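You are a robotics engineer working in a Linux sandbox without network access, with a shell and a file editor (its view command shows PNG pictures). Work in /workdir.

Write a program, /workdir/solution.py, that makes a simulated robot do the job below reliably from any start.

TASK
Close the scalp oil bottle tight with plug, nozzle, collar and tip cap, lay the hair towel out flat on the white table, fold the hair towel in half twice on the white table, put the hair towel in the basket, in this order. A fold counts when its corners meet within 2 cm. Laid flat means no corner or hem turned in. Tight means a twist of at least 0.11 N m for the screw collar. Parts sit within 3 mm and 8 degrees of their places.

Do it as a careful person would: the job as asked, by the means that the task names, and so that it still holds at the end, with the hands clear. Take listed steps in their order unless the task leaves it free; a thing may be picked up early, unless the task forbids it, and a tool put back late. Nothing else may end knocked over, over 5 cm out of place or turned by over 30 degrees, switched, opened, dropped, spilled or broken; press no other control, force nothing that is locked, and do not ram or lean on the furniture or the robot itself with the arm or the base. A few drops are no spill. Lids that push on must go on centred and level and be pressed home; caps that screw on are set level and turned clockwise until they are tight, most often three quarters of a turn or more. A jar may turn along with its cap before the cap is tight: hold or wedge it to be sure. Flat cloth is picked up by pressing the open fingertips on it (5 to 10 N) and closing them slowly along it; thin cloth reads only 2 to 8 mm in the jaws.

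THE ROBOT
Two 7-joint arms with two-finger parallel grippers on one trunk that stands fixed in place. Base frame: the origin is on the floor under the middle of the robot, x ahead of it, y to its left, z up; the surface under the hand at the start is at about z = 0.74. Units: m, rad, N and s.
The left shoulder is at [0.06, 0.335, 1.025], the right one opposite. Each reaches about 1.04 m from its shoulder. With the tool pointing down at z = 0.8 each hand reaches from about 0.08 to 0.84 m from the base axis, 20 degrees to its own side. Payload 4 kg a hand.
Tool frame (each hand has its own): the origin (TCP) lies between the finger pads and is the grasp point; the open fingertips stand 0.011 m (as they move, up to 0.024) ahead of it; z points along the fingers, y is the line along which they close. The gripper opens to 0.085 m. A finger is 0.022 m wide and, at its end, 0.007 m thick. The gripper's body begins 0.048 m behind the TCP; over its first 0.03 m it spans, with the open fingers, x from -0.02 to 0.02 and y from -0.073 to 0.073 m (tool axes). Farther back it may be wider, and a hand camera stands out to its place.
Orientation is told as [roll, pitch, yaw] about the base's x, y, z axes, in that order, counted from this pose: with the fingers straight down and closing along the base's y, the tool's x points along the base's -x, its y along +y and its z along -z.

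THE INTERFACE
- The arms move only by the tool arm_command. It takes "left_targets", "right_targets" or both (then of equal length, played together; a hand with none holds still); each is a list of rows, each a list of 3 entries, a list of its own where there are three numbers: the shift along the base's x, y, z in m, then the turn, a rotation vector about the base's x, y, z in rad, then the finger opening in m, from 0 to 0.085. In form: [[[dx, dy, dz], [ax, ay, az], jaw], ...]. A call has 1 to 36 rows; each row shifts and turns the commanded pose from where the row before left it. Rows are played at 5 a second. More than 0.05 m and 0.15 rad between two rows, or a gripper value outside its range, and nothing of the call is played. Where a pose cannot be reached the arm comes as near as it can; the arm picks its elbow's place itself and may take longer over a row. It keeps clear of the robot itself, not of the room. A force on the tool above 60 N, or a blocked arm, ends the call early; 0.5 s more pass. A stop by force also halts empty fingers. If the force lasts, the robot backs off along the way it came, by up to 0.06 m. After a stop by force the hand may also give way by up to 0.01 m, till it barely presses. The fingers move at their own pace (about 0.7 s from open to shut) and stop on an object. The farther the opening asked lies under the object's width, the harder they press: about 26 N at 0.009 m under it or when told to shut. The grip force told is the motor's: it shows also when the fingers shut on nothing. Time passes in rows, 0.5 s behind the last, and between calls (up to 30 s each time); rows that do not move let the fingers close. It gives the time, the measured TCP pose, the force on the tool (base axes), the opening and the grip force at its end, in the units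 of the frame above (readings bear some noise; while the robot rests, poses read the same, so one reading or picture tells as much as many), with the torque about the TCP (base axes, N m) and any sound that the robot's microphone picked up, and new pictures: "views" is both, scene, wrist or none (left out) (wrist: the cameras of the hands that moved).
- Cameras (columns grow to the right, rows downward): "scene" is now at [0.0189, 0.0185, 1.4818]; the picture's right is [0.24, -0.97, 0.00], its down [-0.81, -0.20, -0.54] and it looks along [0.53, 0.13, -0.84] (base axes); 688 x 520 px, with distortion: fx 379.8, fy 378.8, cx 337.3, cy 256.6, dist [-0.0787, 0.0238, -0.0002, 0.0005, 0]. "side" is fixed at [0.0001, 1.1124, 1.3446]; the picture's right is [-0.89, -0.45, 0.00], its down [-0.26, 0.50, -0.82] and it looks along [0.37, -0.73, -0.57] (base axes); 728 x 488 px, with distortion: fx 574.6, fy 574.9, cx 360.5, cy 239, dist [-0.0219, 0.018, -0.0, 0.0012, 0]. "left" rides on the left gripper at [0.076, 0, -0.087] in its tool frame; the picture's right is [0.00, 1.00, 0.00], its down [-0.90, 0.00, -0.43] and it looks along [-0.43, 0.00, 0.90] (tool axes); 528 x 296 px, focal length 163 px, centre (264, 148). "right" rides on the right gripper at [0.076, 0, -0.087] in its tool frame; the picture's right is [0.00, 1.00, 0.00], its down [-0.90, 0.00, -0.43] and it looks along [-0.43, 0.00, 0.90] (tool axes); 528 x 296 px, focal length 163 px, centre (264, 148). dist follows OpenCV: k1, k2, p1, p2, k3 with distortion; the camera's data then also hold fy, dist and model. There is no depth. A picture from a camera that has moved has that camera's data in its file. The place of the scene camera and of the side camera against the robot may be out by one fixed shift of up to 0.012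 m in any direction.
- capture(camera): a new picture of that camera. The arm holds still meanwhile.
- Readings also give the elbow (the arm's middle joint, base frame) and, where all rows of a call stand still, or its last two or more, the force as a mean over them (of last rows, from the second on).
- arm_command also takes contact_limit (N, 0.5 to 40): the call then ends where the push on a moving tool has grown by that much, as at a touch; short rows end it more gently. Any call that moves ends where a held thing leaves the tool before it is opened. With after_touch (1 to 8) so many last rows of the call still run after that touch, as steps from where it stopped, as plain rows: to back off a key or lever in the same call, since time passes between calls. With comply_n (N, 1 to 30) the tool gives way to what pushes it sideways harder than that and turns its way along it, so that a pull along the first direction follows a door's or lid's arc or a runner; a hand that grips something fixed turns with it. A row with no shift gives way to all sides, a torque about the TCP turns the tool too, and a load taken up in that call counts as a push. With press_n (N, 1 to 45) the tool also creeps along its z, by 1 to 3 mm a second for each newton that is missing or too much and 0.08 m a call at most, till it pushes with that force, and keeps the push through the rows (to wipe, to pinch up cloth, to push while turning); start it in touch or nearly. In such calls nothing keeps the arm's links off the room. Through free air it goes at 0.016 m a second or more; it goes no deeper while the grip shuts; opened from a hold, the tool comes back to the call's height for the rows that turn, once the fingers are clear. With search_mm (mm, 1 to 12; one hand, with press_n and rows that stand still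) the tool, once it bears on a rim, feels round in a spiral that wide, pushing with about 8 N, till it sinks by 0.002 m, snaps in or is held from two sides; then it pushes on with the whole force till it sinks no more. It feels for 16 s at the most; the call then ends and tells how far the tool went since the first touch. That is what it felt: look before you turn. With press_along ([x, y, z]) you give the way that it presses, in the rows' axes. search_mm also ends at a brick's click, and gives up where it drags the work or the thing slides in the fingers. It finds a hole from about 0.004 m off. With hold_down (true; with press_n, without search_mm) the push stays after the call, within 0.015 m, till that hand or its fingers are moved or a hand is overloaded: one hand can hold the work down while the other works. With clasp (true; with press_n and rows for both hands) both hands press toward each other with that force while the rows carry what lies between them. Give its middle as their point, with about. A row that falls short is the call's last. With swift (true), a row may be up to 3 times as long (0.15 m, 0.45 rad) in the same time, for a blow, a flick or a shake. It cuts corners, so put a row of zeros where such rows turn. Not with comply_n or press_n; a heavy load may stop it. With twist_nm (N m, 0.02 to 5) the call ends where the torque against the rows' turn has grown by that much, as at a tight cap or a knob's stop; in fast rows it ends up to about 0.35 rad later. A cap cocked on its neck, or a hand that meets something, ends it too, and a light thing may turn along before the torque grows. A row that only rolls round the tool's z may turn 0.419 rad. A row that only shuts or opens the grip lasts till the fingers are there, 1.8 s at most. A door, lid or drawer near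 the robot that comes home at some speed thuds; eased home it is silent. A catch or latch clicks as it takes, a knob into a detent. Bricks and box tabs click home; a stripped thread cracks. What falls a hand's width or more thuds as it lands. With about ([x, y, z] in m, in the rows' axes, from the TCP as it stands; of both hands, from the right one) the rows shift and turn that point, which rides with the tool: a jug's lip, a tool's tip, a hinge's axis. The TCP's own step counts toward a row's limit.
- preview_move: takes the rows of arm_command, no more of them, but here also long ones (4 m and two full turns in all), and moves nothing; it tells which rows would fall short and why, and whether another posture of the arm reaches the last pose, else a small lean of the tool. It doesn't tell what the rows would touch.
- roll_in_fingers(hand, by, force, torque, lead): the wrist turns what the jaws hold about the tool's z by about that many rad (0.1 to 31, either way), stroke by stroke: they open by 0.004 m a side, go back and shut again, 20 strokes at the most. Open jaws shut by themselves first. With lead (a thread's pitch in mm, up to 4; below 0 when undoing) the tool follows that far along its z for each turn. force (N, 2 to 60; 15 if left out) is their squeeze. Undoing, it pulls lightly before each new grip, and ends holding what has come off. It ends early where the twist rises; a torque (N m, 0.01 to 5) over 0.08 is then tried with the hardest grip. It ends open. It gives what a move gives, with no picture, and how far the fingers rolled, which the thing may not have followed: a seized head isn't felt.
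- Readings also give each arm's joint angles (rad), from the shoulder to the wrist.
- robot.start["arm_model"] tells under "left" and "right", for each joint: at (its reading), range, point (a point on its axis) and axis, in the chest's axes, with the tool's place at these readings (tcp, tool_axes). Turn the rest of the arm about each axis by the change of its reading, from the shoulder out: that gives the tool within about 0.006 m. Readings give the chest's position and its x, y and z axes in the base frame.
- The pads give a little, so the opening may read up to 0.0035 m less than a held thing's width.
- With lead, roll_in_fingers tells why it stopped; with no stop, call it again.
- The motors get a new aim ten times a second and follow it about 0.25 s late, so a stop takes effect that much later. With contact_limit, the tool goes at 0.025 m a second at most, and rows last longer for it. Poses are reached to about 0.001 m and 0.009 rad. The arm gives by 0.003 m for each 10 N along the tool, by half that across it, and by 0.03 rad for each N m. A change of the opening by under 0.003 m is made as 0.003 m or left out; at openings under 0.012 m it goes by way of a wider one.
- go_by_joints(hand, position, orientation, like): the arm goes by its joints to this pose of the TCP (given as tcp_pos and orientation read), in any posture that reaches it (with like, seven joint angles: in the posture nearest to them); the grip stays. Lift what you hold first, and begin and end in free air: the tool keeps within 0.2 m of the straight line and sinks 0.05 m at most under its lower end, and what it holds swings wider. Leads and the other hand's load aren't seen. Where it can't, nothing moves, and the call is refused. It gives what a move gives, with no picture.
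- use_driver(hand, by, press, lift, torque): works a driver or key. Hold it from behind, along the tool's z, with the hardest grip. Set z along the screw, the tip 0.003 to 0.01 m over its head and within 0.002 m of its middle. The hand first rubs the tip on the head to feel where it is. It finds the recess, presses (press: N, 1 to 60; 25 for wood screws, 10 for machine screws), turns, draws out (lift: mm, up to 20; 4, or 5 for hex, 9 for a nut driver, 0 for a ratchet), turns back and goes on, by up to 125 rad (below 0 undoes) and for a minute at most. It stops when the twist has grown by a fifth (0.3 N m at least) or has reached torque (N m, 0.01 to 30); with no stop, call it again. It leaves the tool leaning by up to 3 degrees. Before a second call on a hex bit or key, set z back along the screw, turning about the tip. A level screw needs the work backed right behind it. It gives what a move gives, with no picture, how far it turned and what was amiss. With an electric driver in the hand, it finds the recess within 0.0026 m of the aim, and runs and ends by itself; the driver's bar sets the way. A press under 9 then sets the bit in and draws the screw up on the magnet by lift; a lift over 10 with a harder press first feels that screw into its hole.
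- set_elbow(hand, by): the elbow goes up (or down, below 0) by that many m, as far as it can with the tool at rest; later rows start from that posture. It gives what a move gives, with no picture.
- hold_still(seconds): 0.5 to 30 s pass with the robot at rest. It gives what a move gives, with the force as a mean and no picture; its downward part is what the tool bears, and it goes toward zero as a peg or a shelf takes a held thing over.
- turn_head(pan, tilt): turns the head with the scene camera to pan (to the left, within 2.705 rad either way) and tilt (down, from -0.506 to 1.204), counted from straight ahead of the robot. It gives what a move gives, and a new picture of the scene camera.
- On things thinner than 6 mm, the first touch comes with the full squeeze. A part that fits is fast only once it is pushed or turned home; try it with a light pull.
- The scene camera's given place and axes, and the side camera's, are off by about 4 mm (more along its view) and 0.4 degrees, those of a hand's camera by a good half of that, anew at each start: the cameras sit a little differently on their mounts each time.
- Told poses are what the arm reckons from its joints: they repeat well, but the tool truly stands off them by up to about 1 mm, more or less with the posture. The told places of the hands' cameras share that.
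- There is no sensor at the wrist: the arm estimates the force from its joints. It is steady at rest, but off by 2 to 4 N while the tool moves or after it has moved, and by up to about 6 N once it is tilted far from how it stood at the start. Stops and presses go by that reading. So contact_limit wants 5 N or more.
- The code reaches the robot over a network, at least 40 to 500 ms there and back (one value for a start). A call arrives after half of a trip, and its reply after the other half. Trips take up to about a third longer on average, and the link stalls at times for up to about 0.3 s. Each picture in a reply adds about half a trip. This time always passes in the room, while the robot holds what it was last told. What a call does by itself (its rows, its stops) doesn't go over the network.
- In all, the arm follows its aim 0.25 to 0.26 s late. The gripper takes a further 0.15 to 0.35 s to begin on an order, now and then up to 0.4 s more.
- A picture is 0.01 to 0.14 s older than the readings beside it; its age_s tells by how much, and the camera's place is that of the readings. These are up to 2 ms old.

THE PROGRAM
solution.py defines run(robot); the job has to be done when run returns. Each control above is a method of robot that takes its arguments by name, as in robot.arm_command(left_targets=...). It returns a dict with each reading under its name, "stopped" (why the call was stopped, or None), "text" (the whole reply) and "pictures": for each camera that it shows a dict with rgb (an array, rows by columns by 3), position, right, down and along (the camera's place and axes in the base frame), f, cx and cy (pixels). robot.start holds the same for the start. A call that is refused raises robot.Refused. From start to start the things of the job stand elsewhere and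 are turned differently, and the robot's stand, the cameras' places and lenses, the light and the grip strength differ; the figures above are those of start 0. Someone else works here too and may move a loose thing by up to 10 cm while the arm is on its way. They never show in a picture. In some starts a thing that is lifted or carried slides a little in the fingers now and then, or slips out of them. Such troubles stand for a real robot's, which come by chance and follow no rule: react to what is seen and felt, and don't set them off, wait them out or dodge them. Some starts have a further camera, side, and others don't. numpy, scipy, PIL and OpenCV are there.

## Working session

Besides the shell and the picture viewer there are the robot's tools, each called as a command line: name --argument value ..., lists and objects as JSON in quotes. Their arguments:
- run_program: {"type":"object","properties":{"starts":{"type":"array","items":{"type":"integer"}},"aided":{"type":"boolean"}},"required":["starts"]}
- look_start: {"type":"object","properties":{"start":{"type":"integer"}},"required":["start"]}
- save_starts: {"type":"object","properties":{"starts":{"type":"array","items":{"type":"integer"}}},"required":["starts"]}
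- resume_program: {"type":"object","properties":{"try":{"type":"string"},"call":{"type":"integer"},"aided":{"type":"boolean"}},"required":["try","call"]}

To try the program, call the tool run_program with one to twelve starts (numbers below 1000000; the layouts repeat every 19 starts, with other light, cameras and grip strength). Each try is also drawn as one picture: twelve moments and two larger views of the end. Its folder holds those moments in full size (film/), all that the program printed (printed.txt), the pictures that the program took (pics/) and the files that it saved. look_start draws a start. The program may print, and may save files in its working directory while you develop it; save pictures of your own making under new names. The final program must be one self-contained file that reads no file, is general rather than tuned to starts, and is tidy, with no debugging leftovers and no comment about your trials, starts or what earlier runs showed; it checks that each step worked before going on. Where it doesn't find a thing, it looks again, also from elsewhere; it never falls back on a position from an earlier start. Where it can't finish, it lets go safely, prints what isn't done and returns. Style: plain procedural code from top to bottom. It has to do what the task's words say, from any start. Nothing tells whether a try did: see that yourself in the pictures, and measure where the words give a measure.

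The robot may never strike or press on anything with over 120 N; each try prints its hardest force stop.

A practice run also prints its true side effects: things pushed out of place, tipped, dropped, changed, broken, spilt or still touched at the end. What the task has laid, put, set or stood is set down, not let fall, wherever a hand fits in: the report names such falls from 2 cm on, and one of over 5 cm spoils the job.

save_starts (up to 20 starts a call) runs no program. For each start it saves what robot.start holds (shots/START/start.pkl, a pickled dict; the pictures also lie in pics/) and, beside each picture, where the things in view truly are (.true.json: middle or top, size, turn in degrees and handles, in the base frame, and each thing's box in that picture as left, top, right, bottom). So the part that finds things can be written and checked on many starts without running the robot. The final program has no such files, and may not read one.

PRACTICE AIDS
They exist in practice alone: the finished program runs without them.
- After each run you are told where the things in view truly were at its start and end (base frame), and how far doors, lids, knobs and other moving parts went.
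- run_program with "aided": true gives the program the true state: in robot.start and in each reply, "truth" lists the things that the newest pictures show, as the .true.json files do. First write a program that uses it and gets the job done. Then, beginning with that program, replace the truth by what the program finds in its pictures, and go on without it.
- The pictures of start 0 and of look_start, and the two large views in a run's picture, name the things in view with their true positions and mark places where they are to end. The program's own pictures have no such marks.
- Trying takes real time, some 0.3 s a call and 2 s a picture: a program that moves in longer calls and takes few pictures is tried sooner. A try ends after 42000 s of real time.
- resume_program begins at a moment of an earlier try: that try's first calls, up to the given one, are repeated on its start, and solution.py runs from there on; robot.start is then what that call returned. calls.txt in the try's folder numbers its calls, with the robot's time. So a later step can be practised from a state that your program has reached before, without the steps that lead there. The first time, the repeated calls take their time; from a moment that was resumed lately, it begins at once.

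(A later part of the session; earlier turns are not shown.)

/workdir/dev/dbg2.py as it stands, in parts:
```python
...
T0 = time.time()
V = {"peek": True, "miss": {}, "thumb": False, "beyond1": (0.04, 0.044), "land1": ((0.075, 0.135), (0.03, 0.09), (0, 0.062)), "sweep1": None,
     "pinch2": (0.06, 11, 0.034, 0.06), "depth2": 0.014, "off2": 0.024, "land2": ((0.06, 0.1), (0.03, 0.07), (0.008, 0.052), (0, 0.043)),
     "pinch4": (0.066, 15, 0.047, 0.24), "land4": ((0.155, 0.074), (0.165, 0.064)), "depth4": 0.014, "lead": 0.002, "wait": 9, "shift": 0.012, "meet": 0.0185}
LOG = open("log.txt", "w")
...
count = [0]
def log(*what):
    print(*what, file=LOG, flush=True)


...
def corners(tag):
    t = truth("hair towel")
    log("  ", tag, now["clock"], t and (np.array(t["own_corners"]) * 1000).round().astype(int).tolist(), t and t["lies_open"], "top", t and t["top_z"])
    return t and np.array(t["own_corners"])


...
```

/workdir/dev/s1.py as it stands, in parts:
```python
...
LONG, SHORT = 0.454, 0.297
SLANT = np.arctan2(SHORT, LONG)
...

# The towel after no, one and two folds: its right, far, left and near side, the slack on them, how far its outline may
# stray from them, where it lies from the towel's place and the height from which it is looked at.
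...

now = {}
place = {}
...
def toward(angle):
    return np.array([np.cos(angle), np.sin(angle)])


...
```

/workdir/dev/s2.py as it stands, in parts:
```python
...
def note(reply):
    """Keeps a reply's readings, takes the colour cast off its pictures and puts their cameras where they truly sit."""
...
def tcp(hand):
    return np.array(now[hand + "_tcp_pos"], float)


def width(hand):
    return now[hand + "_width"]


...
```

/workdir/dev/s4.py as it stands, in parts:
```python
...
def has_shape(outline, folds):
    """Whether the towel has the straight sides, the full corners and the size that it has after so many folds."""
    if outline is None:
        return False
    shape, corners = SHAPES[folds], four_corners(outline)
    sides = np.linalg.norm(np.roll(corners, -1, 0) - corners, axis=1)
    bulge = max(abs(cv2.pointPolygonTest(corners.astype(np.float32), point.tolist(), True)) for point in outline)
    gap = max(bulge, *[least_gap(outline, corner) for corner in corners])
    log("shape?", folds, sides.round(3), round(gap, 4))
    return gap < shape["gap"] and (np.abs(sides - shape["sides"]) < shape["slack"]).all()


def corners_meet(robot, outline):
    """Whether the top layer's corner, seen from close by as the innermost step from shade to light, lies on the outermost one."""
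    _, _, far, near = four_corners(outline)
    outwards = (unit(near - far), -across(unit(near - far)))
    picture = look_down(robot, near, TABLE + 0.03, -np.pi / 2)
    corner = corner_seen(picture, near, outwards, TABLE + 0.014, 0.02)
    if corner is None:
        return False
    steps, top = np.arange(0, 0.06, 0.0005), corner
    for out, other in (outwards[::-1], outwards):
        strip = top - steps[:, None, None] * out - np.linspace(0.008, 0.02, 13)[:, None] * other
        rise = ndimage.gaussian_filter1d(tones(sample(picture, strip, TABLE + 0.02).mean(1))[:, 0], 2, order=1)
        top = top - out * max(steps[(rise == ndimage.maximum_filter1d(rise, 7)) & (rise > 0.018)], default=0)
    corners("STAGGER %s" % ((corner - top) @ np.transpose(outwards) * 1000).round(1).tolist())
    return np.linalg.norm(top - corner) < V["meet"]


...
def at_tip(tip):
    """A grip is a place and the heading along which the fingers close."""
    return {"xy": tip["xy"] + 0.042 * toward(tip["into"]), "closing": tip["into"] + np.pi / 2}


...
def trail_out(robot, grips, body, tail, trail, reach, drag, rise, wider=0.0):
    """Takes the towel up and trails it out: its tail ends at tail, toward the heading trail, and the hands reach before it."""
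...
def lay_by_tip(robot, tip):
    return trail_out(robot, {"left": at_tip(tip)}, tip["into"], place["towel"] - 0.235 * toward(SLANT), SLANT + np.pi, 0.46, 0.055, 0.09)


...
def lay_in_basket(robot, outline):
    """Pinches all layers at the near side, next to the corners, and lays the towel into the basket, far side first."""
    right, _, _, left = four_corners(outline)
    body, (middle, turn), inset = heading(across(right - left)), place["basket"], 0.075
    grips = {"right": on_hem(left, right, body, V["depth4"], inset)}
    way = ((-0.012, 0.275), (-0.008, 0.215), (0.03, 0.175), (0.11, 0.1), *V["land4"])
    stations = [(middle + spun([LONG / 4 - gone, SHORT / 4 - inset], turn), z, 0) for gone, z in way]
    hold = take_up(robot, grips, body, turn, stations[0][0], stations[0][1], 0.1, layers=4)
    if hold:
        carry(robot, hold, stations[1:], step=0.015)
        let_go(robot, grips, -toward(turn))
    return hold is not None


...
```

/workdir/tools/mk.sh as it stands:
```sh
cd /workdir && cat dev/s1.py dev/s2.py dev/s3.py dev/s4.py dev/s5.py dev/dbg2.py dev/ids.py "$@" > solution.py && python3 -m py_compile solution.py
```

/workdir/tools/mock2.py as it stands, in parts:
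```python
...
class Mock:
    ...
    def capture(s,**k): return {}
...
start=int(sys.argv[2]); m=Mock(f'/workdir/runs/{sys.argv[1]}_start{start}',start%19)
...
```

View /workdir/v/a.png

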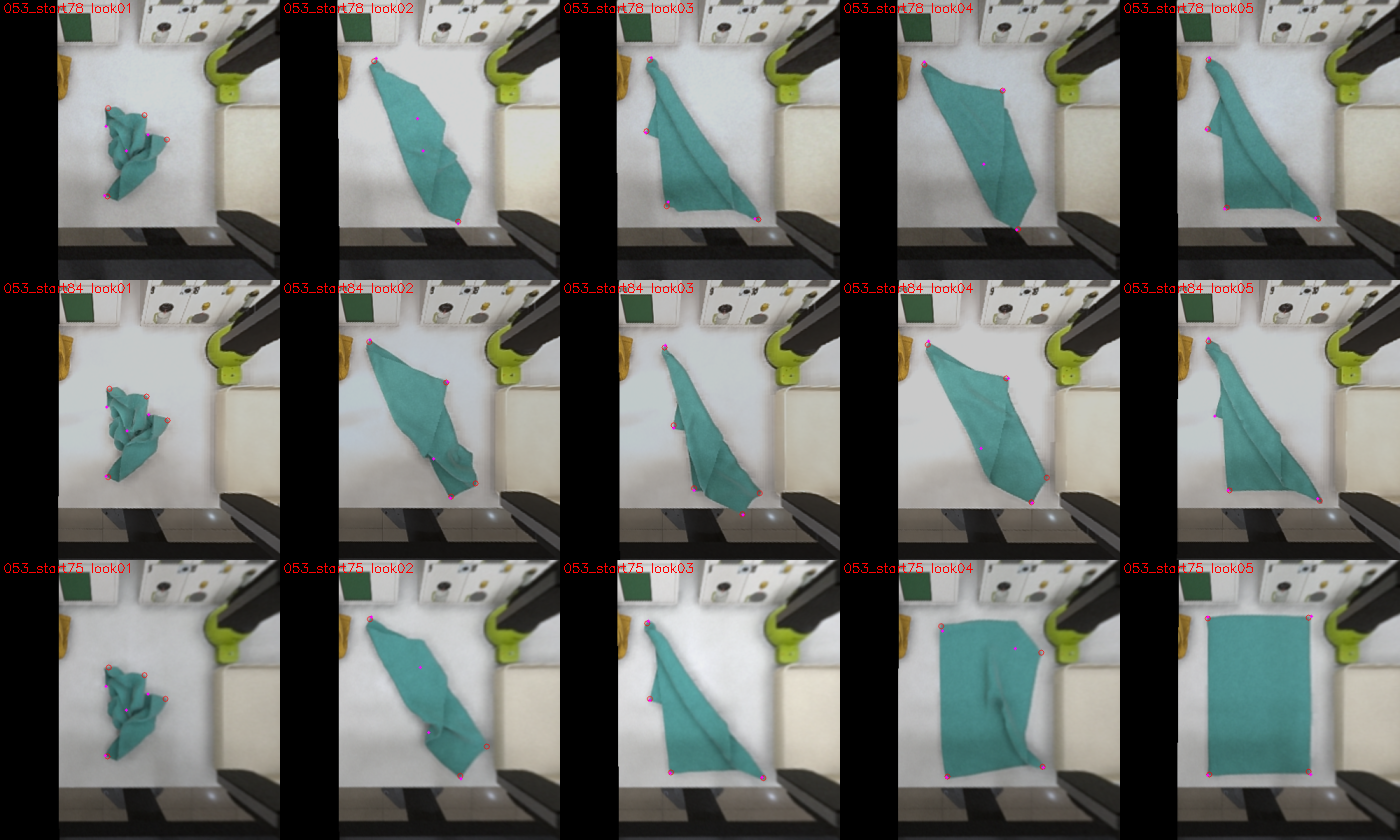

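```bash
cd /workdir; python3 - <<'E'
p='dev/s4.py'; s=open(p).read()
def rep(a,b):
    global s
    assert s.count(a)==1,(a,s.count(a))
    s=s.replace(a,b)
rep('''    for out, other in (outwards[::-1], outwards):
        strip = top - steps[:, None, None] * out - np.linspace(0.008, 0.02, 13)[:, None] * other
''','''    for out, other, inside in ((*outwards[::-1], 0.024), (*outwards, 0.008)):
        strip = top - steps[:, None, None] * out - np.linspace(inside, inside + 0.012, 13)[:, None] * other
''')
rep('''    return trail_out(robot, {"left": at_tip(tip)}, tip["into"], place["towel"] - 0.235 * toward(SLANT), SLANT + np.pi, 0.46, 0.055, 0.09)''',
'''    tail = place["towel"] - 0.235 * toward(SLANT) + [0, 0.02]
    return trail_out(robot, {"left": at_tip(tip)}, tip["into"], tail, SLANT + np.pi, 0.46, 0.055, 0.09)''')
rep('''way = ((-0.012, 0.275), (-0.008, 0.215), (0.03, 0.175), (0.11, 0.1), *V["land4"])''','''way = ((-0.012, 0.279), (-0.008, 0.219), (0.03, 0.179), (0.11, 0.104), *V["land4"])''')
rep('''    return gap < shape["gap"] and (np.abs(sides - shape["sides"]) < shape["slack"]).all()
''','''    return gap < shape["gap"] and np.abs(sides - 2 * shape["sides"]).max() < shape["slack"]
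''')
open(p,'w').write(s)
p='dev/s1.py'; s=open(p).read()
a=s.index('# The towel after no'); b=s.index('now = {}')
s=s[:a]+'''# The towel after no, one and two folds: its sides along x and y, the slack on them, how far its outline may stray from
# them, where it lies from the towel's place and the height from which it is looked at.
SHAPES = (dict(sides=[LONG, SHORT], slack=0.012, gap=0.012, middle=(0, 0), height=1.12),
          dict(sides=[0.222, 0.302], slack=0.011, gap=0.016, middle=(-0.08, 0), height=1.02),
          dict(sides=[0.23, 0.155], slack=0.014, gap=0.016, middle=(-0.08, 0.07), height=0.98))

'''+s[b:]
open(p,'w').write(s)
p='dev/dbg2.py'; s=open(p).read()
rep('"beyond1": (0.04, 0.044)','"beyond1": (0.04, 0.047)')
rep('"off2": 0.024','"off2": 0.028')
rep('"shift": 0.012','"shift": 0.0115')
open(p,'w').write(s)
E
cat > dev/rv.py <<'E'


_job, _pinch, _let_go, _meet = do_job, pinch, let_go, corners_meet
LANDS = {"M": ((0.16, 0.066), (0.176, 0.052)), "C": ((0.165, 0.06), (0.188, 0.042))}


def glance(robot, tag):
    if V.get("late"):
        note(robot.capture(camera="right"))
        corners("%s %s tcp %s w %s" % (tag, V["late"], (tcp("right") * 1000).round().tolist(), width("right")))


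def pinch(robot, grips, yaws, layers):
    V["late"] = {1: None, 2: "F2", 4: "MC"[V["k"] % 2]}[layers]
    V["wait"] = 6 if layers == 2 else 9
    V["land4"] = LANDS["MC"[V["k"] % 2]]
    out = _pinch(robot, grips, yaws, layers)
    glance(robot, "PINCHED")
    return out


def let_go(robot, hands, sweep=None):
    glance(robot, "LANDED")
    _let_go(robot, hands, sweep)
    glance(robot, "LEFT")


def corners_meet(robot, outline):
    log("MEET", _meet(robot, outline))
    return True


def do_job(robot):
    V["k"] = k = int(robot.start["pictures"]["left"]["rgb"].sum()) % 4
    V.update(cap=6600, peek=False, land4=LANDS["MC"[k % 2]])
    log("START", k)
    try:
        return _job(robot)
    except TimeoutError:
        log("CAP")
        return 0
E
sh tools/mk.sh dev/rv.py; python3 tools/mock2.py 052 57 2>&1 | tail -2; grep -E "FOLD|FLAT|MEET|STAG|LEFT" /tmp/mock/log.txt | head -8 | cut -c1-150
```

```text
Not done: lay the towel out flat, fold it twice, put it in the basket.
846.4
FLAT 141.6
FOLD1 177.4
   LEFT F2 tcp [375.0, 284.0, 880.0] w 0.048 202.2 None None top None
FOLD2 207.6
   STAGGER [0.0, 17.0] 209.8 None None top None
MEET True
   LEFT M tcp [387.0, 225.0, 887.0] w 0.058 227.6 None None top None
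   LEFT M tcp [400.0, 216.0, 887.0] w 0.058 248.4 None None top None
```

run_program --starts '[87,88,89,90,91,92,93,94,95,96,97,98]' --aided true

```text
start 87: the program ran to its end; ended at 536 s after 173 calls; force stops 0; side effects: none; picture: runs/054_start87/film.png
truly, at the start (base frame, m): scalp oil bottle middle [0.508, 0.348, 0.794], turned -103.0 degrees; nozzle middle [0.433, 0.334, 0.763], turned -103.0 degrees; drip plug middle [0.445, 0.39, 0.753], turned -103.0 degrees; screw collar middle [0.373, 0.349, 0.753], turned -103.0 degrees; tip cap middle [0.387, 0.403, 0.752], turned -103.0 degrees; hair towel middle [0.529, 0.064, 0.766], its own corners [[0.596, 0.136, 0.743], [0.527, 0.078, 0.743], [0.398, 0.139, 0.743], [0.573, 0.016, 0.783]], 20% lying open; white table top [0.665, 0.072, 0.74], turned 90.0 degrees; towel basket top [0.495, -0.288, 0.744], turned -90.0 degrees; small yellow tray middle [0.449, 0.361, 0.745], turned -103.0 degrees; yellow t-shirt middle [0.722, 0.333, 0.772], its own corners (two of the hem, then the upper outer ends) [[0.801, 0.337, 0.741], [0.729, 0.329, 0.741], [0.673, 0.431, 0.741], [0.777, 0.256, 0.741]], the middle of its top edge [0.638, 0.356, 0.745], 21% lying open; basket middle [0.495, -0.288, 0.762], turned -90.0 degrees
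truly, at the end (base frame, m): scalp oil bottle middle [0.505, 0.349, 0.794], turned -106.0 degrees; nozzle middle [0.506, 0.348, 0.865], turned -164.0 degrees; drip plug middle [0.505, 0.349, 0.844], turned 14.0 degrees; screw collar middle [0.505, 0.349, 0.843], turned 118.0 degrees; tip cap middle [0.506, 0.348, 0.883], turned -99.0 degrees; hair towel middle [0.492, -0.287, 0.757], its own corners [[0.394, -0.208, 0.76], [0.39, -0.206, 0.752], [0.39, -0.217, 0.747], [0.391, -0.225, 0.765]], 27% lying open; white table top [0.665, 0.072, 0.74], turned 90.0 degrees; towel basket top [0.495, -0.288, 0.744], turned -90.0 degrees; small yellow tray middle [0.449, 0.361, 0.745], turned -103.0 degrees; basket middle [0.495, -0.288, 0.762], turned -90.0 degrees; yellow t-shirt middle [0.722, 0.333, 0.772], its own corners (two of the hem, then the upper outer ends) [[0.801, 0.337, 0.741], [0.729, 0.329, 0.741], [0.673, 0.431, 0.741], [0.777, 0.256, 0.741]], the middle of its top edge [0.638, 0.356, 0.745], 21% lying open; mini blender base middle [0.739, -0.203, 0.782], turned -90.0 degrees
The job is done.

start 88: the program ran to its end; ended at 530 s after 181 calls; force stops 0; side effects: none; picture: runs/054_start88/film.png
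truly, at the start (base frame, m): scalp oil bottle middle [0.51, 0.457, 0.794], turned -82.0 degrees; nozzle middle [0.445, 0.418, 0.763], turned -82.0 degrees; drip plug middle [0.437, 0.475, 0.753], turned -82.0 degrees; screw collar middle [0.383, 0.411, 0.753], turned -82.0 degrees; tip cap middle [0.378, 0.467, 0.752], turned -82.0 degrees; hair towel middle [0.529, 0.114, 0.766], its own corners [[0.596, 0.186, 0.743], [0.527, 0.128, 0.743], [0.398, 0.189, 0.743], [0.573, 0.066, 0.783]], 20% lying open; white table top [0.665, 0.122, 0.74], turned 90.0 degrees; towel basket top [0.486, -0.233, 0.744], turned -91.0 degrees; small yellow tray middle [0.451, 0.449, 0.745], turned -82.0 degrees; yellow t-shirt middle [0.722, 0.383, 0.772], its own corners (two of the hem, then the upper outer ends) [[0.801, 0.387, 0.741], [0.729, 0.379, 0.741], [0.673, 0.481, 0.741], [0.777, 0.306, 0.741]], the middle of its top edge [0.638, 0.406, 0.745], 21% lying open; basket middle [0.486, -0.233, 0.762], turned -91.0 degrees
truly, at the end (base frame, m): scalp oil bottle middle [0.509, 0.456, 0.794], turned -82.0 degrees; nozzle middle [0.509, 0.455, 0.865], turned 154.0 degrees; drip plug middle [0.509, 0.456, 0.844], turned 108.0 degrees; screw collar middle [0.509, 0.456, 0.843], turned -160.0 degrees; tip cap middle [0.509, 0.455, 0.883], turned -126.0 degrees; hair towel middle [0.475, -0.238, 0.757], its own corners [[0.375, -0.16, 0.761], [0.372, -0.156, 0.75], [0.374, -0.169, 0.747], [0.374, -0.177, 0.771]], 27% lying open; white table top [0.665, 0.122, 0.74], turned 90.0 degrees; towel basket top [0.486, -0.233, 0.744], turned -91.0 degrees; small yellow tray middle [0.451, 0.449, 0.745], turned -82.0 degrees; basket middle [0.486, -0.233, 0.762], turned -91.0 degrees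; yellow t-shirt middle [0.722, 0.383, 0.772], its own corners (two of the hem, then the upper outer ends) [[0.801, 0.387, 0.741], [0.729, 0.379, 0.741], [0.673, 0.481, 0.741], [0.777, 0.306, 0.741]], the middle of its top edge [0.638, 0.406, 0.745], 21% lying open; mini blender base middle [0.739, -0.153, 0.782], turned -90.0 degrees
The job is done.

start 89: the program ran to its end; ended at 562 s after 169 calls; force stops 0; side effects: none; picture: runs/054_start89/film.png
truly, at the start (base frame, m): scalp oil bottle middle [0.514, 0.553, 0.794], turned -80.0 degrees; nozzle middle [0.451, 0.511, 0.763], turned -80.0 degrees; drip plug middle [0.44, 0.568, 0.753], turned -80.0 degrees; screw collar middle [0.389, 0.502, 0.753], turned -80.0 degrees; tip cap middle [0.381, 0.557, 0.752], turned -80.0 degrees; hair towel middle [0.529, 0.214, 0.766], its own corners [[0.596, 0.286, 0.743], [0.527, 0.228, 0.743], [0.398, 0.289, 0.743], [0.573, 0.166, 0.783]], 20% lying open; white table top [0.665, 0.222, 0.74], turned 90.0 degrees; towel basket top [0.484, -0.136, 0.744], turned -91.0 degrees; small yellow tray middle [0.455, 0.542, 0.745], turned -80.0 degrees; basket middle [0.484, -0.136, 0.762], turned -91.0 degrees; yellow t-shirt middle [0.722, 0.483, 0.772], its own corners (two of the hem, then the upper outer ends) [[0.801, 0.487, 0.741], [0.729, 0.479, 0.741], [0.673, 0.581, 0.741], [0.777, 0.406, 0.741]], the middle of its top edge [0.638, 0.506, 0.745], 21% lying open
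truly, at the end (base frame, m): scalp oil bottle middle [0.514, 0.553, 0.794], turned -80.0 degrees; nozzle middle [0.513, 0.553, 0.865], turned -88.0 degrees; drip plug middle [0.514, 0.553, 0.844], turned 110.0 degrees; screw collar middle [0.514, 0.553, 0.843], turned -159.0 degrees; tip cap middle [0.513, 0.553, 0.883], turned -80.0 degrees; hair towel middle [0.464, -0.14, 0.756], its own corners [[0.359, -0.072, 0.76], [0.36, -0.065, 0.748], [0.351, -0.083, 0.747], [0.358, -0.079, 0.765]], 27% lying open; white table top [0.665, 0.222, 0.74], turned 90.0 degrees; towel basket top [0.484, -0.136, 0.744], turned -91.0 degrees; small yellow tray middle [0.455, 0.542, 0.745], turned -80.0 degrees; basket middle [0.484, -0.136, 0.762], turned -91.0 degrees; yellow t-shirt middle [0.722, 0.483, 0.772], its own corners (two of the hem, then the upper outer ends) [[0.801, 0.487, 0.741], [0.729, 0.479, 0.741], [0.673, 0.581, 0.741], [0.777, 0.406, 0.741]], the middle of its top edge [0.638, 0.506, 0.745], 21% lying open; mini blender base middle [0.739, -0.053, 0.782], turned -90.0 degrees
The job is done.

start 90: the program ran to its end; ended at 509 s after 169 calls; force stops 0; side effects: none; picture: runs/054_start90/film.png
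truly, at the start (base frame, m): scalp oil bottle middle [0.639, 0.533, 0.794], turned -86.0 degrees; nozzle middle [0.572, 0.498, 0.763], turned -86.0 degrees; drip plug middle [0.567, 0.556, 0.753], turned -86.0 degrees; screw collar middle [0.51, 0.495, 0.753], turned -86.0 degrees; tip cap middle [0.508, 0.551, 0.752], turned -86.0 degrees; hair towel middle [0.629, 0.214, 0.766], its own corners [[0.696, 0.286, 0.743], [0.627, 0.228, 0.743], [0.498, 0.289, 0.743], [0.673, 0.166, 0.783]], 20% lying open; white table top [0.765, 0.222, 0.74], turned 90.0 degrees; towel basket top [0.595, -0.138, 0.744], turned -90.0 degrees; basket middle [0.595, -0.138, 0.762], turned -90.0 degrees; small yellow tray middle [0.579, 0.528, 0.745], turned -86.0 degrees
truly, at the end (base frame, m): scalp oil bottle middle [0.642, 0.535, 0.794], turned -91.0 degrees; nozzle middle [0.642, 0.535, 0.865], turned -171.0 degrees; drip plug middle [0.642, 0.535, 0.844], turned 100.0 degrees; screw collar middle [0.642, 0.535, 0.843], turned -150.0 degrees; tip cap middle [0.642, 0.535, 0.883], turned -91.0 degrees; hair towel middle [0.592, -0.146, 0.757], its own corners [[0.507, -0.058, 0.757], [0.495, -0.062, 0.747], [0.485, -0.08, 0.747], [0.495, -0.073, 0.778]], 27% lying open; white table top [0.765, 0.222, 0.74], turned 90.0 degrees; towel basket top [0.595, -0.138, 0.744], turned -90.0 degrees; small yellow tray middle [0.58, 0.528, 0.745], turned -86.0 degrees; basket middle [0.595, -0.138, 0.762], turned -90.0 degrees; mini blender base middle [0.839, -0.053, 0.782], turned -90.0 degrees; yellow t-shirt middle [0.822, 0.483, 0.772], its own corners (two of the hem, then the upper outer ends) [[0.901, 0.488, 0.741], [0.829, 0.479, 0.741], [0.773, 0.581, 0.741], [0.877, 0.406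, 0.741]], the middle of its top edge [0.738, 0.506, 0.745], 21% lying open
The job is done.

start 91: the program ran to its end; ended at 613 s after 179 calls; force stops 0; side effects: none; picture: runs/054_start91/film.png
truly, at the start (base frame, m): scalp oil bottle middle [0.548, 0.555, 0.794], turned -101.0 degrees; nozzle middle [0.474, 0.54, 0.763], turned -101.0 degrees; drip plug middle [0.485, 0.597, 0.753], turned -101.0 degrees; screw collar middle [0.413, 0.554, 0.753], turned -101.0 degrees; tip cap middle [0.427, 0.609, 0.752], turned -101.0 degrees; hair towel middle [0.529, 0.264, 0.766], its own corners [[0.596, 0.336, 0.743], [0.527, 0.278, 0.743], [0.398, 0.339, 0.743], [0.573, 0.216, 0.783]], 20% lying open; white table top [0.665, 0.272, 0.74], turned 90.0 degrees; towel basket top [0.495, -0.088, 0.744], turned -90.0 degrees; small yellow tray middle [0.49, 0.567, 0.745], turned -101.0 degrees; basket middle [0.495, -0.088, 0.762], turned -90.0 degrees; yellow t-shirt middle [0.722, 0.533, 0.772], its own corners (two of the hem, then the upper outer ends) [[0.801, 0.537, 0.741], [0.729, 0.529, 0.741], [0.673, 0.631, 0.741], [0.777, 0.456, 0.741]], the middle of its top edge [0.638, 0.556, 0.745], 21% lying open; mini blender base middle [0.739, -0.003, 0.782], turned -90.0 degrees
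truly, at the end (base frame, m): scalp oil bottle middle [0.547, 0.556, 0.794], turned -102.0 degrees; nozzle middle [0.547, 0.557, 0.865], turned -169.0 degrees; drip plug middle [0.547, 0.556, 0.844], turned 111.0 degrees; screw collar middle [0.547, 0.556, 0.843], turned -158.0 degrees; tip cap middle [0.547, 0.557, 0.883], turned -101.0 degrees; hair towel middle [0.501, -0.088, 0.756], its own corners [[0.402, -0.007, 0.763], [0.395, -0.01, 0.751], [0.392, -0.021, 0.747], [0.401, -0.02, 0.767]], 28% lying open; white table top [0.665, 0.272, 0.74], turned 90.0 degrees; towel basket top [0.495, -0.088, 0.744], turned -90.0 degrees; small yellow tray middle [0.49, 0.567, 0.745], turned -101.0 degrees; basket middle [0.495, -0.088, 0.762], turned -90.0 degrees; yellow t-shirt middle [0.722, 0.533, 0.772], its own corners (two of the hem, then the upper outer ends) [[0.801, 0.537, 0.741], [0.729, 0.529, 0.741], [0.673, 0.631, 0.741], [0.777, 0.456, 0.741]], the middle of its top edge [0.638, 0.556, 0.745], 21% lying open; mini blender base middle [0.739, -0.003, 0.782], turned -90.0 degrees
The job is done.

start 92: the program ran to its end; ended at 538 s after 170 calls; force stops 0; side effects: none; picture: runs/054_start92/film.png
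truly, at the start (base frame, m): scalp oil bottle middle [0.516, 0.475, 0.794], turned -85.0 degrees; nozzle middle [0.449, 0.439, 0.763], turned -85.0 degrees; drip plug middle [0.444, 0.497, 0.753], turned -85.0 degrees; screw collar middle [0.387, 0.436, 0.753], turned -85.0 degrees; tip cap middle [0.384, 0.491, 0.752], turned -85.0 degrees; hair towel middle [0.529, 0.164, 0.766], its own corners [[0.596, 0.236, 0.743], [0.527, 0.178, 0.743], [0.398, 0.239, 0.743], [0.573, 0.116, 0.783]], 20% lying open; white table top [0.665, 0.172, 0.74], turned 90.0 degrees; towel basket top [0.495, -0.188, 0.744], turned -90.0 degrees; small yellow tray middle [0.456, 0.47, 0.745], turned -85.0 degrees; basket middle [0.495, -0.188, 0.762], turned -90.0 degrees; yellow t-shirt middle [0.722, 0.433, 0.772], its own corners (two of the hem, then the upper outer ends) [[0.801, 0.438, 0.741], [0.729, 0.429, 0.741], [0.673, 0.531, 0.741], [0.777, 0.356, 0.741]], the middle of its top edge [0.638, 0.456, 0.745], 21% lying open
truly, at the end (base frame, m): scalp oil bottle middle [0.514, 0.473, 0.794], turned -83.0 degrees; nozzle middle [0.515, 0.473, 0.865], turned 167.0 degrees; drip plug middle [0.514, 0.473, 0.844], turned 23.0 degrees; screw collar middle [0.514, 0.473, 0.843], turned 80.0 degrees; tip cap middle [0.515, 0.473, 0.883], turned -97.0 degrees; hair towel middle [0.494, -0.193, 0.756], its own corners [[0.396, -0.11, 0.759], [0.39, -0.113, 0.75], [0.383, -0.126, 0.747], [0.389, -0.129, 0.769]], 28% lying open; white table top [0.665, 0.172, 0.74], turned 90.0 degrees; towel basket top [0.495, -0.188, 0.744], turned -90.0 degrees; small yellow tray middle [0.456, 0.47, 0.745], turned -85.0 degrees; basket middle [0.495, -0.188, 0.762], turned -90.0 degrees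; yellow t-shirt middle [0.722, 0.433, 0.772], its own corners (two of the hem, then the upper outer ends) [[0.801, 0.438, 0.741], [0.729, 0.429, 0.741], [0.673, 0.531, 0.741], [0.777, 0.356, 0.741]], the middle of its top edge [0.638, 0.456, 0.745], 21% lying open; mini blender base middle [0.739, -0.103, 0.782], turned -90.0 degrees
The job is done.

start 93: the program ran to its end; ended at 501 s after 167 calls; force stops 0; side effects: none; picture: runs/054_start93/film.png
truly, at the start (base frame, m): scalp oil bottle middle [0.614, 0.529, 0.794], turned -92.0 degrees; nozzle middle [0.543, 0.501, 0.763], turned -92.0 degrees; drip plug middle [0.544, 0.559, 0.753], turned -92.0 degrees; screw collar middle [0.481, 0.505, 0.753], turned -92.0 degrees; tip cap middle [0.484, 0.561, 0.752], turned -92.0 degrees; hair towel middle [0.629, 0.214, 0.766], its own corners [[0.696, 0.286, 0.743], [0.627, 0.228, 0.743], [0.498, 0.289, 0.743], [0.673, 0.166, 0.783]], 20% lying open; white table top [0.765, 0.222, 0.74], turned 90.0 degrees; towel basket top [0.595, -0.138, 0.744], turned -90.0 degrees; basket middle [0.595, -0.138, 0.762], turned -90.0 degrees; small yellow tray middle [0.554, 0.531, 0.745], turned -92.0 degrees
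truly, at the end (base frame, m): scalp oil bottle middle [0.612, 0.529, 0.794], turned -90.0 degrees; nozzle middle [0.613, 0.529, 0.865], turned -167.0 degrees; drip plug middle [0.612, 0.529, 0.844], turned -161.0 degrees; screw collar middle [0.612, 0.529, 0.843], turned -170.0 degrees; tip cap middle [0.613, 0.529, 0.883], turned -95.0 degrees; hair towel middle [0.597, -0.136, 0.756], its own corners [[0.503, -0.052, 0.755], [0.484, -0.072, 0.752], [0.485, -0.083, 0.747], [0.5, -0.065, 0.769]], 28% lying open; white table top [0.765, 0.222, 0.74], turned 90.0 degrees; towel basket top [0.595, -0.138, 0.744], turned -90.0 degrees; small yellow tray middle [0.554, 0.531, 0.745], turned -92.0 degrees; basket middle [0.595, -0.138, 0.762], turned -90.0 degrees; mini blender base middle [0.839, -0.053, 0.782], turned -90.0 degrees; yellow t-shirt middle [0.822, 0.483, 0.772], its own corners (two of the hem, then the upper outer ends) [[0.901, 0.487, 0.741], [0.829, 0.479, 0.741], [0.773, 0.581, 0.741], [0.877, 0.406, 0.741]], the middle of its top edge [0.738, 0.506, 0.745], 21% lying open
The job is done.

start 94: the program ran to its end; ended at 539 s after 170 calls; force stops 0; side effects: none; picture: runs/054_start94/film.png
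truly, at the start (base frame, m): scalp oil bottle middle [0.552, 0.437, 0.794], turned -80.0 degrees; nozzle middle [0.488, 0.395, 0.763], turned -80.0 degrees; drip plug middle [0.478, 0.452, 0.753], turned -80.0 degrees; screw collar middle [0.427, 0.386, 0.753], turned -80.0 degrees; tip cap middle [0.419, 0.441, 0.752], turned -80.0 degrees; hair towel middle [0.529, 0.114, 0.766], its own corners [[0.596, 0.186, 0.743], [0.527, 0.128, 0.743], [0.398, 0.189, 0.743], [0.573, 0.066, 0.783]], 20% lying open; white table top [0.665, 0.122, 0.74], turned 90.0 degrees; towel basket top [0.495, -0.238, 0.744], turned -90.0 degrees; small yellow tray middle [0.493, 0.426, 0.745], turned -80.0 degrees; yellow t-shirt middle [0.722, 0.383, 0.772], its own corners (two of the hem, then the upper outer ends) [[0.801, 0.387, 0.741], [0.729, 0.379, 0.741], [0.673, 0.481, 0.741], [0.777, 0.306, 0.741]], the middle of its top edge [0.638, 0.406, 0.745], 21% lying open; basket middle [0.495, -0.238, 0.762], turned -90.0 degrees
truly, at the end (base frame, m): scalp oil bottle middle [0.553, 0.436, 0.794], turned -82.0 degrees; nozzle middle [0.553, 0.436, 0.865], turned -169.0 degrees; drip plug middle [0.553, 0.436, 0.844], turned -162.0 degrees; screw collar middle [0.553, 0.436, 0.843], turned -147.0 degrees; tip cap middle [0.553, 0.436, 0.883], turned -78.0 degrees; hair towel middle [0.486, -0.232, 0.756], its own corners [[0.377, -0.167, 0.761], [0.374, -0.165, 0.751], [0.364, -0.182, 0.747], [0.376, -0.183, 0.765]], 27% lying open; white table top [0.665, 0.122, 0.74], turned 90.0 degrees; towel basket top [0.495, -0.238, 0.744], turned -90.0 degrees; small yellow tray middle [0.493, 0.426, 0.745], turned -80.0 degrees; basket middle [0.495, -0.238, 0.762], turned -90.0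 degrees; yellow t-shirt middle [0.722, 0.383, 0.772], its own corners (two of the hem, then the upper outer ends) [[0.801, 0.387, 0.741], [0.729, 0.379, 0.741], [0.673, 0.481, 0.741], [0.777, 0.306, 0.741]], the middle of its top edge [0.638, 0.406, 0.745], 21% lying open; mini blender base middle [0.739, -0.153, 0.782], turned -90.0 degrees
The job is done.

start 95: the program ran to its end; ended at 520 s after 170 calls; force stops 0; side effects: none; picture: runs/054_start95/film.png
truly, at the start (base frame, m): scalp oil bottle middle [0.564, 0.478, 0.794], turned -93.0 degrees; nozzle middle [0.492, 0.452, 0.763], turned -93.0 degrees; drip plug middle [0.496, 0.51, 0.753], turned -93.0 degrees; screw collar middle [0.43, 0.457, 0.753], turned -93.0 degrees; tip cap middle [0.436, 0.513, 0.752], turned -93.0 degrees; hair towel middle [0.529, 0.164, 0.766], its own corners [[0.596, 0.236, 0.743], [0.527, 0.178, 0.743], [0.398, 0.239, 0.743], [0.573, 0.116, 0.783]], 20% lying open; white table top [0.665, 0.172, 0.74], turned 90.0 degrees; towel basket top [0.495, -0.188, 0.744], turned -90.0 degrees; small yellow tray middle [0.504, 0.481, 0.745], turned -93.0 degrees; basket middle [0.495, -0.188, 0.762], turned -90.0 degrees
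truly, at the end (base frame, m): scalp oil bottle middle [0.562, 0.479, 0.794], turned -94.0 degrees; nozzle middle [0.563, 0.479, 0.865], turned -176.0 degrees; drip plug middle [0.562, 0.479, 0.844], turned 107.0 degrees; screw collar middle [0.562, 0.479, 0.843], turned -152.0 degrees; tip cap middle [0.563, 0.479, 0.883], turned -94.0 degrees; hair towel middle [0.493, -0.186, 0.756], its own corners [[0.39, -0.109, 0.757], [0.388, -0.111, 0.749], [0.376, -0.128, 0.747], [0.39, -0.115, 0.764]], 29% lying open; white table top [0.665, 0.172, 0.74], turned 90.0 degrees; towel basket top [0.495, -0.188, 0.744], turned -90.0 degrees; small yellow tray middle [0.504, 0.481, 0.745], turned -93.0 degrees; basket middle [0.495, -0.188, 0.762], turned -90.0 degrees; yellow t-shirt middle [0.722, 0.433, 0.772], its own corners (two of the hem, then the upper outer ends) [[0.801, 0.438, 0.741], [0.729, 0.429, 0.741], [0.673, 0.531, 0.741], [0.777, 0.356, 0.741]], the middle of its top edge [0.638, 0.456, 0.745], 21% lying open; mini blender base middle [0.739, -0.103, 0.782], turned -90.0 degrees
The job is done.

start 96: the program ran to its end; ended at 597 s after 170 calls; force stops 0; side effects: none; picture: runs/054_start96/film.png
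truly, at the start (base frame, m): scalp oil bottle middle [0.496, 0.367, 0.794], turned -94.0 degrees; nozzle middle [0.424, 0.342, 0.763], turned -94.0 degrees; drip plug middle [0.428, 0.399, 0.753], turned -94.0 degrees; screw collar middle [0.362, 0.348, 0.753], turned -94.0 degrees; tip cap middle [0.368, 0.404, 0.752], turned -94.0 degrees; hair towel middle [0.529, 0.064, 0.766], its own corners [[0.596, 0.136, 0.743], [0.527, 0.078, 0.743], [0.398, 0.139, 0.743], [0.573, 0.016, 0.783]], 20% lying open; white table top [0.665, 0.072, 0.74], turned 90.0 degrees; towel basket top [0.495, -0.288, 0.744], turned -90.0 degrees; small yellow tray middle [0.436, 0.371, 0.745], turned -94.0 degrees; yellow t-shirt middle [0.722, 0.333, 0.772], its own corners (two of the hem, then the upper outer ends) [[0.801, 0.338, 0.741], [0.729, 0.329, 0.741], [0.673, 0.431, 0.741], [0.777, 0.256, 0.741]], the middle of its top edge [0.638, 0.356, 0.745], 21% lying open
truly, at the end (base frame, m): scalp oil bottle middle [0.493, 0.366, 0.794], turned -93.0 degrees; nozzle middle [0.493, 0.366, 0.865], turned -162.0 degrees; drip plug middle [0.493, 0.366, 0.844], turned 106.0 degrees; screw collar middle [0.493, 0.366, 0.843], turned 108.0 degrees; tip cap middle [0.493, 0.366, 0.883], turned -95.0 degrees; hair towel middle [0.483, -0.288, 0.756], its own corners [[0.377, -0.212, 0.758], [0.376, -0.21, 0.748], [0.367, -0.229, 0.747], [0.378, -0.228, 0.764]], 28% lying open; white table top [0.665, 0.072, 0.74], turned 90.0 degrees; towel basket top [0.495, -0.288, 0.744], turned -90.0 degrees; small yellow tray middle [0.436, 0.371, 0.745], turned -94.0 degrees; basket middle [0.495, -0.288, 0.762], turned -90.0 degrees; yellow t-shirt middle [0.722, 0.333, 0.771], its own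 corners (two of the hem, then the upper outer ends) [[0.801, 0.338, 0.741], [0.729, 0.329, 0.741], [0.673, 0.431, 0.741], [0.777, 0.256, 0.741]], the middle of its top edge [0.638, 0.356, 0.745], 21% lying open; mini blender base middle [0.739, -0.203, 0.782], turned -90.0 degrees
The job is done.

start 97: the program ran to its end; ended at 543 s after 167 calls; force stops 0; side effects: none; picture: runs/054_start97/film.png
truly, at the start (base frame, m): scalp oil bottle middle [0.469, 0.514, 0.794], turned -94.0 degrees; nozzle middle [0.397, 0.489, 0.763], turned -94.0 degrees; drip plug middle [0.401, 0.547, 0.753], turned -94.0 degrees; screw collar middle [0.335, 0.495, 0.753], turned -94.0 degrees; tip cap middle [0.341, 0.551, 0.752], turned -94.0 degrees; hair towel middle [0.479, 0.214, 0.766], its own corners [[0.546, 0.286, 0.743], [0.477, 0.228, 0.743], [0.348, 0.289, 0.743], [0.523, 0.166, 0.783]], 20% lying open; white table top [0.615, 0.222, 0.74], turned 90.0 degrees; towel basket top [0.445, -0.138, 0.744], turned -90.0 degrees; small yellow tray middle [0.409, 0.518, 0.745], turned -94.0 degrees; basket middle [0.445, -0.138, 0.762], turned -90.0 degrees; yellow t-shirt middle [0.672, 0.483, 0.772], its own corners (two of the hem, then the upper outer ends) [[0.751, 0.487, 0.741], [0.679, 0.479, 0.741], [0.623, 0.581, 0.741], [0.727, 0.406, 0.741]], the middle of its top edge [0.588, 0.506, 0.745], 21% lying open
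truly, at the end (base frame, m): scalp oil bottle middle [0.468, 0.515, 0.794], turned -94.0 degrees; nozzle middle [0.468, 0.515, 0.865], turned 174.0 degrees; drip plug middle [0.468, 0.515, 0.844], turned -152.0 degrees; screw collar middle [0.468, 0.515, 0.843], turned -160.0 degrees; tip cap middle [0.468, 0.515, 0.883], turned -93.0 degrees; hair towel middle [0.441, -0.141, 0.757], its own corners [[0.345, -0.056, 0.758], [0.339, -0.061, 0.751], [0.336, -0.072, 0.747], [0.342, -0.07, 0.766]], 27% lying open; white table top [0.615, 0.222, 0.74], turned 90.0 degrees; towel basket top [0.445, -0.138, 0.744], turned -90.0 degrees; small yellow tray middle [0.409, 0.518, 0.745], turned -94.0 degrees; yellow t-shirt middle [0.672, 0.483, 0.772], its own corners (two of the hem, then the upper outer ends) [[0.751, 0.487, 0.741], [0.679, 0.479, 0.741], [0.623, 0.581, 0.741], [0.727, 0.406, 0.741]], the middle of its top edge [0.588, 0.506, 0.745], 21% lying open; basket middle [0.445, -0.138, 0.762], turned -90.0 degrees; mini blender base middle [0.689, -0.053, 0.782], turned -90.0 degrees
The job is done.

start 98: the program ran to its end; ended at 545 s after 169 calls; force stops 0; side effects: none; picture: runs/054_start98/film.png
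truly, at the start (base frame, m): scalp oil bottle middle [0.544, 0.415, 0.794], turned -101.0 degrees; nozzle middle [0.47, 0.398, 0.763], turned -101.0 degrees; drip plug middle [0.481, 0.455, 0.753], turned -101.0 degrees; screw collar middle [0.409, 0.412, 0.753], turned -101.0 degrees; tip cap middle [0.422, 0.466, 0.752], turned -101.0 degrees; hair towel middle [0.529, 0.114, 0.766], its own corners [[0.596, 0.186, 0.743], [0.527, 0.128, 0.743], [0.398, 0.189, 0.743], [0.573, 0.066, 0.783]], 20% lying open; white table top [0.665, 0.122, 0.74], turned 90.0 degrees; towel basket top [0.495, -0.238, 0.744], turned -90.0 degrees; small yellow tray middle [0.485, 0.426, 0.745], turned -101.0 degrees; basket middle [0.495, -0.238, 0.762], turned -90.0 degrees; yellow t-shirt middle [0.722, 0.383, 0.772], its own corners (two of the hem, then the upper outer ends) [[0.801, 0.387, 0.741], [0.729, 0.379, 0.741], [0.673, 0.481, 0.741], [0.777, 0.306, 0.741]], the middle of its top edge [0.638, 0.406, 0.745], 21% lying open
truly, at the end (base frame, m): scalp oil bottle middle [0.544, 0.415, 0.794], turned -103.0 degrees; nozzle middle [0.544, 0.415, 0.865], turned -164.0 degrees; drip plug middle [0.544, 0.415, 0.845], turned 17.0 degrees; screw collar middle [0.544, 0.415, 0.843], turned -159.0 degrees; tip cap middle [0.544, 0.415, 0.883], turned -101.0 degrees; hair towel middle [0.501, -0.237, 0.756], its own corners [[0.395, -0.167, 0.76], [0.392, -0.164, 0.748], [0.383, -0.183, 0.747], [0.397, -0.181, 0.765]], 28% lying open; white table top [0.665, 0.122, 0.74], turned 90.0 degrees; towel basket top [0.495, -0.238, 0.744], turned -90.0 degrees; small yellow tray middle [0.485, 0.426, 0.745], turned -101.0 degrees; basket middle [0.495, -0.238, 0.762], turned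 -90.0 degrees; yellow t-shirt middle [0.722, 0.383, 0.772], its own corners (two of the hem, then the upper outer ends) [[0.801, 0.387, 0.741], [0.729, 0.379, 0.741], [0.673, 0.481, 0.741], [0.777, 0.306, 0.741]], the middle of its top edge [0.638, 0.406, 0.745], 21% lying open; mini blender base middle [0.739, -0.153, 0.782], turned -90.0 degrees
The job is done.
```

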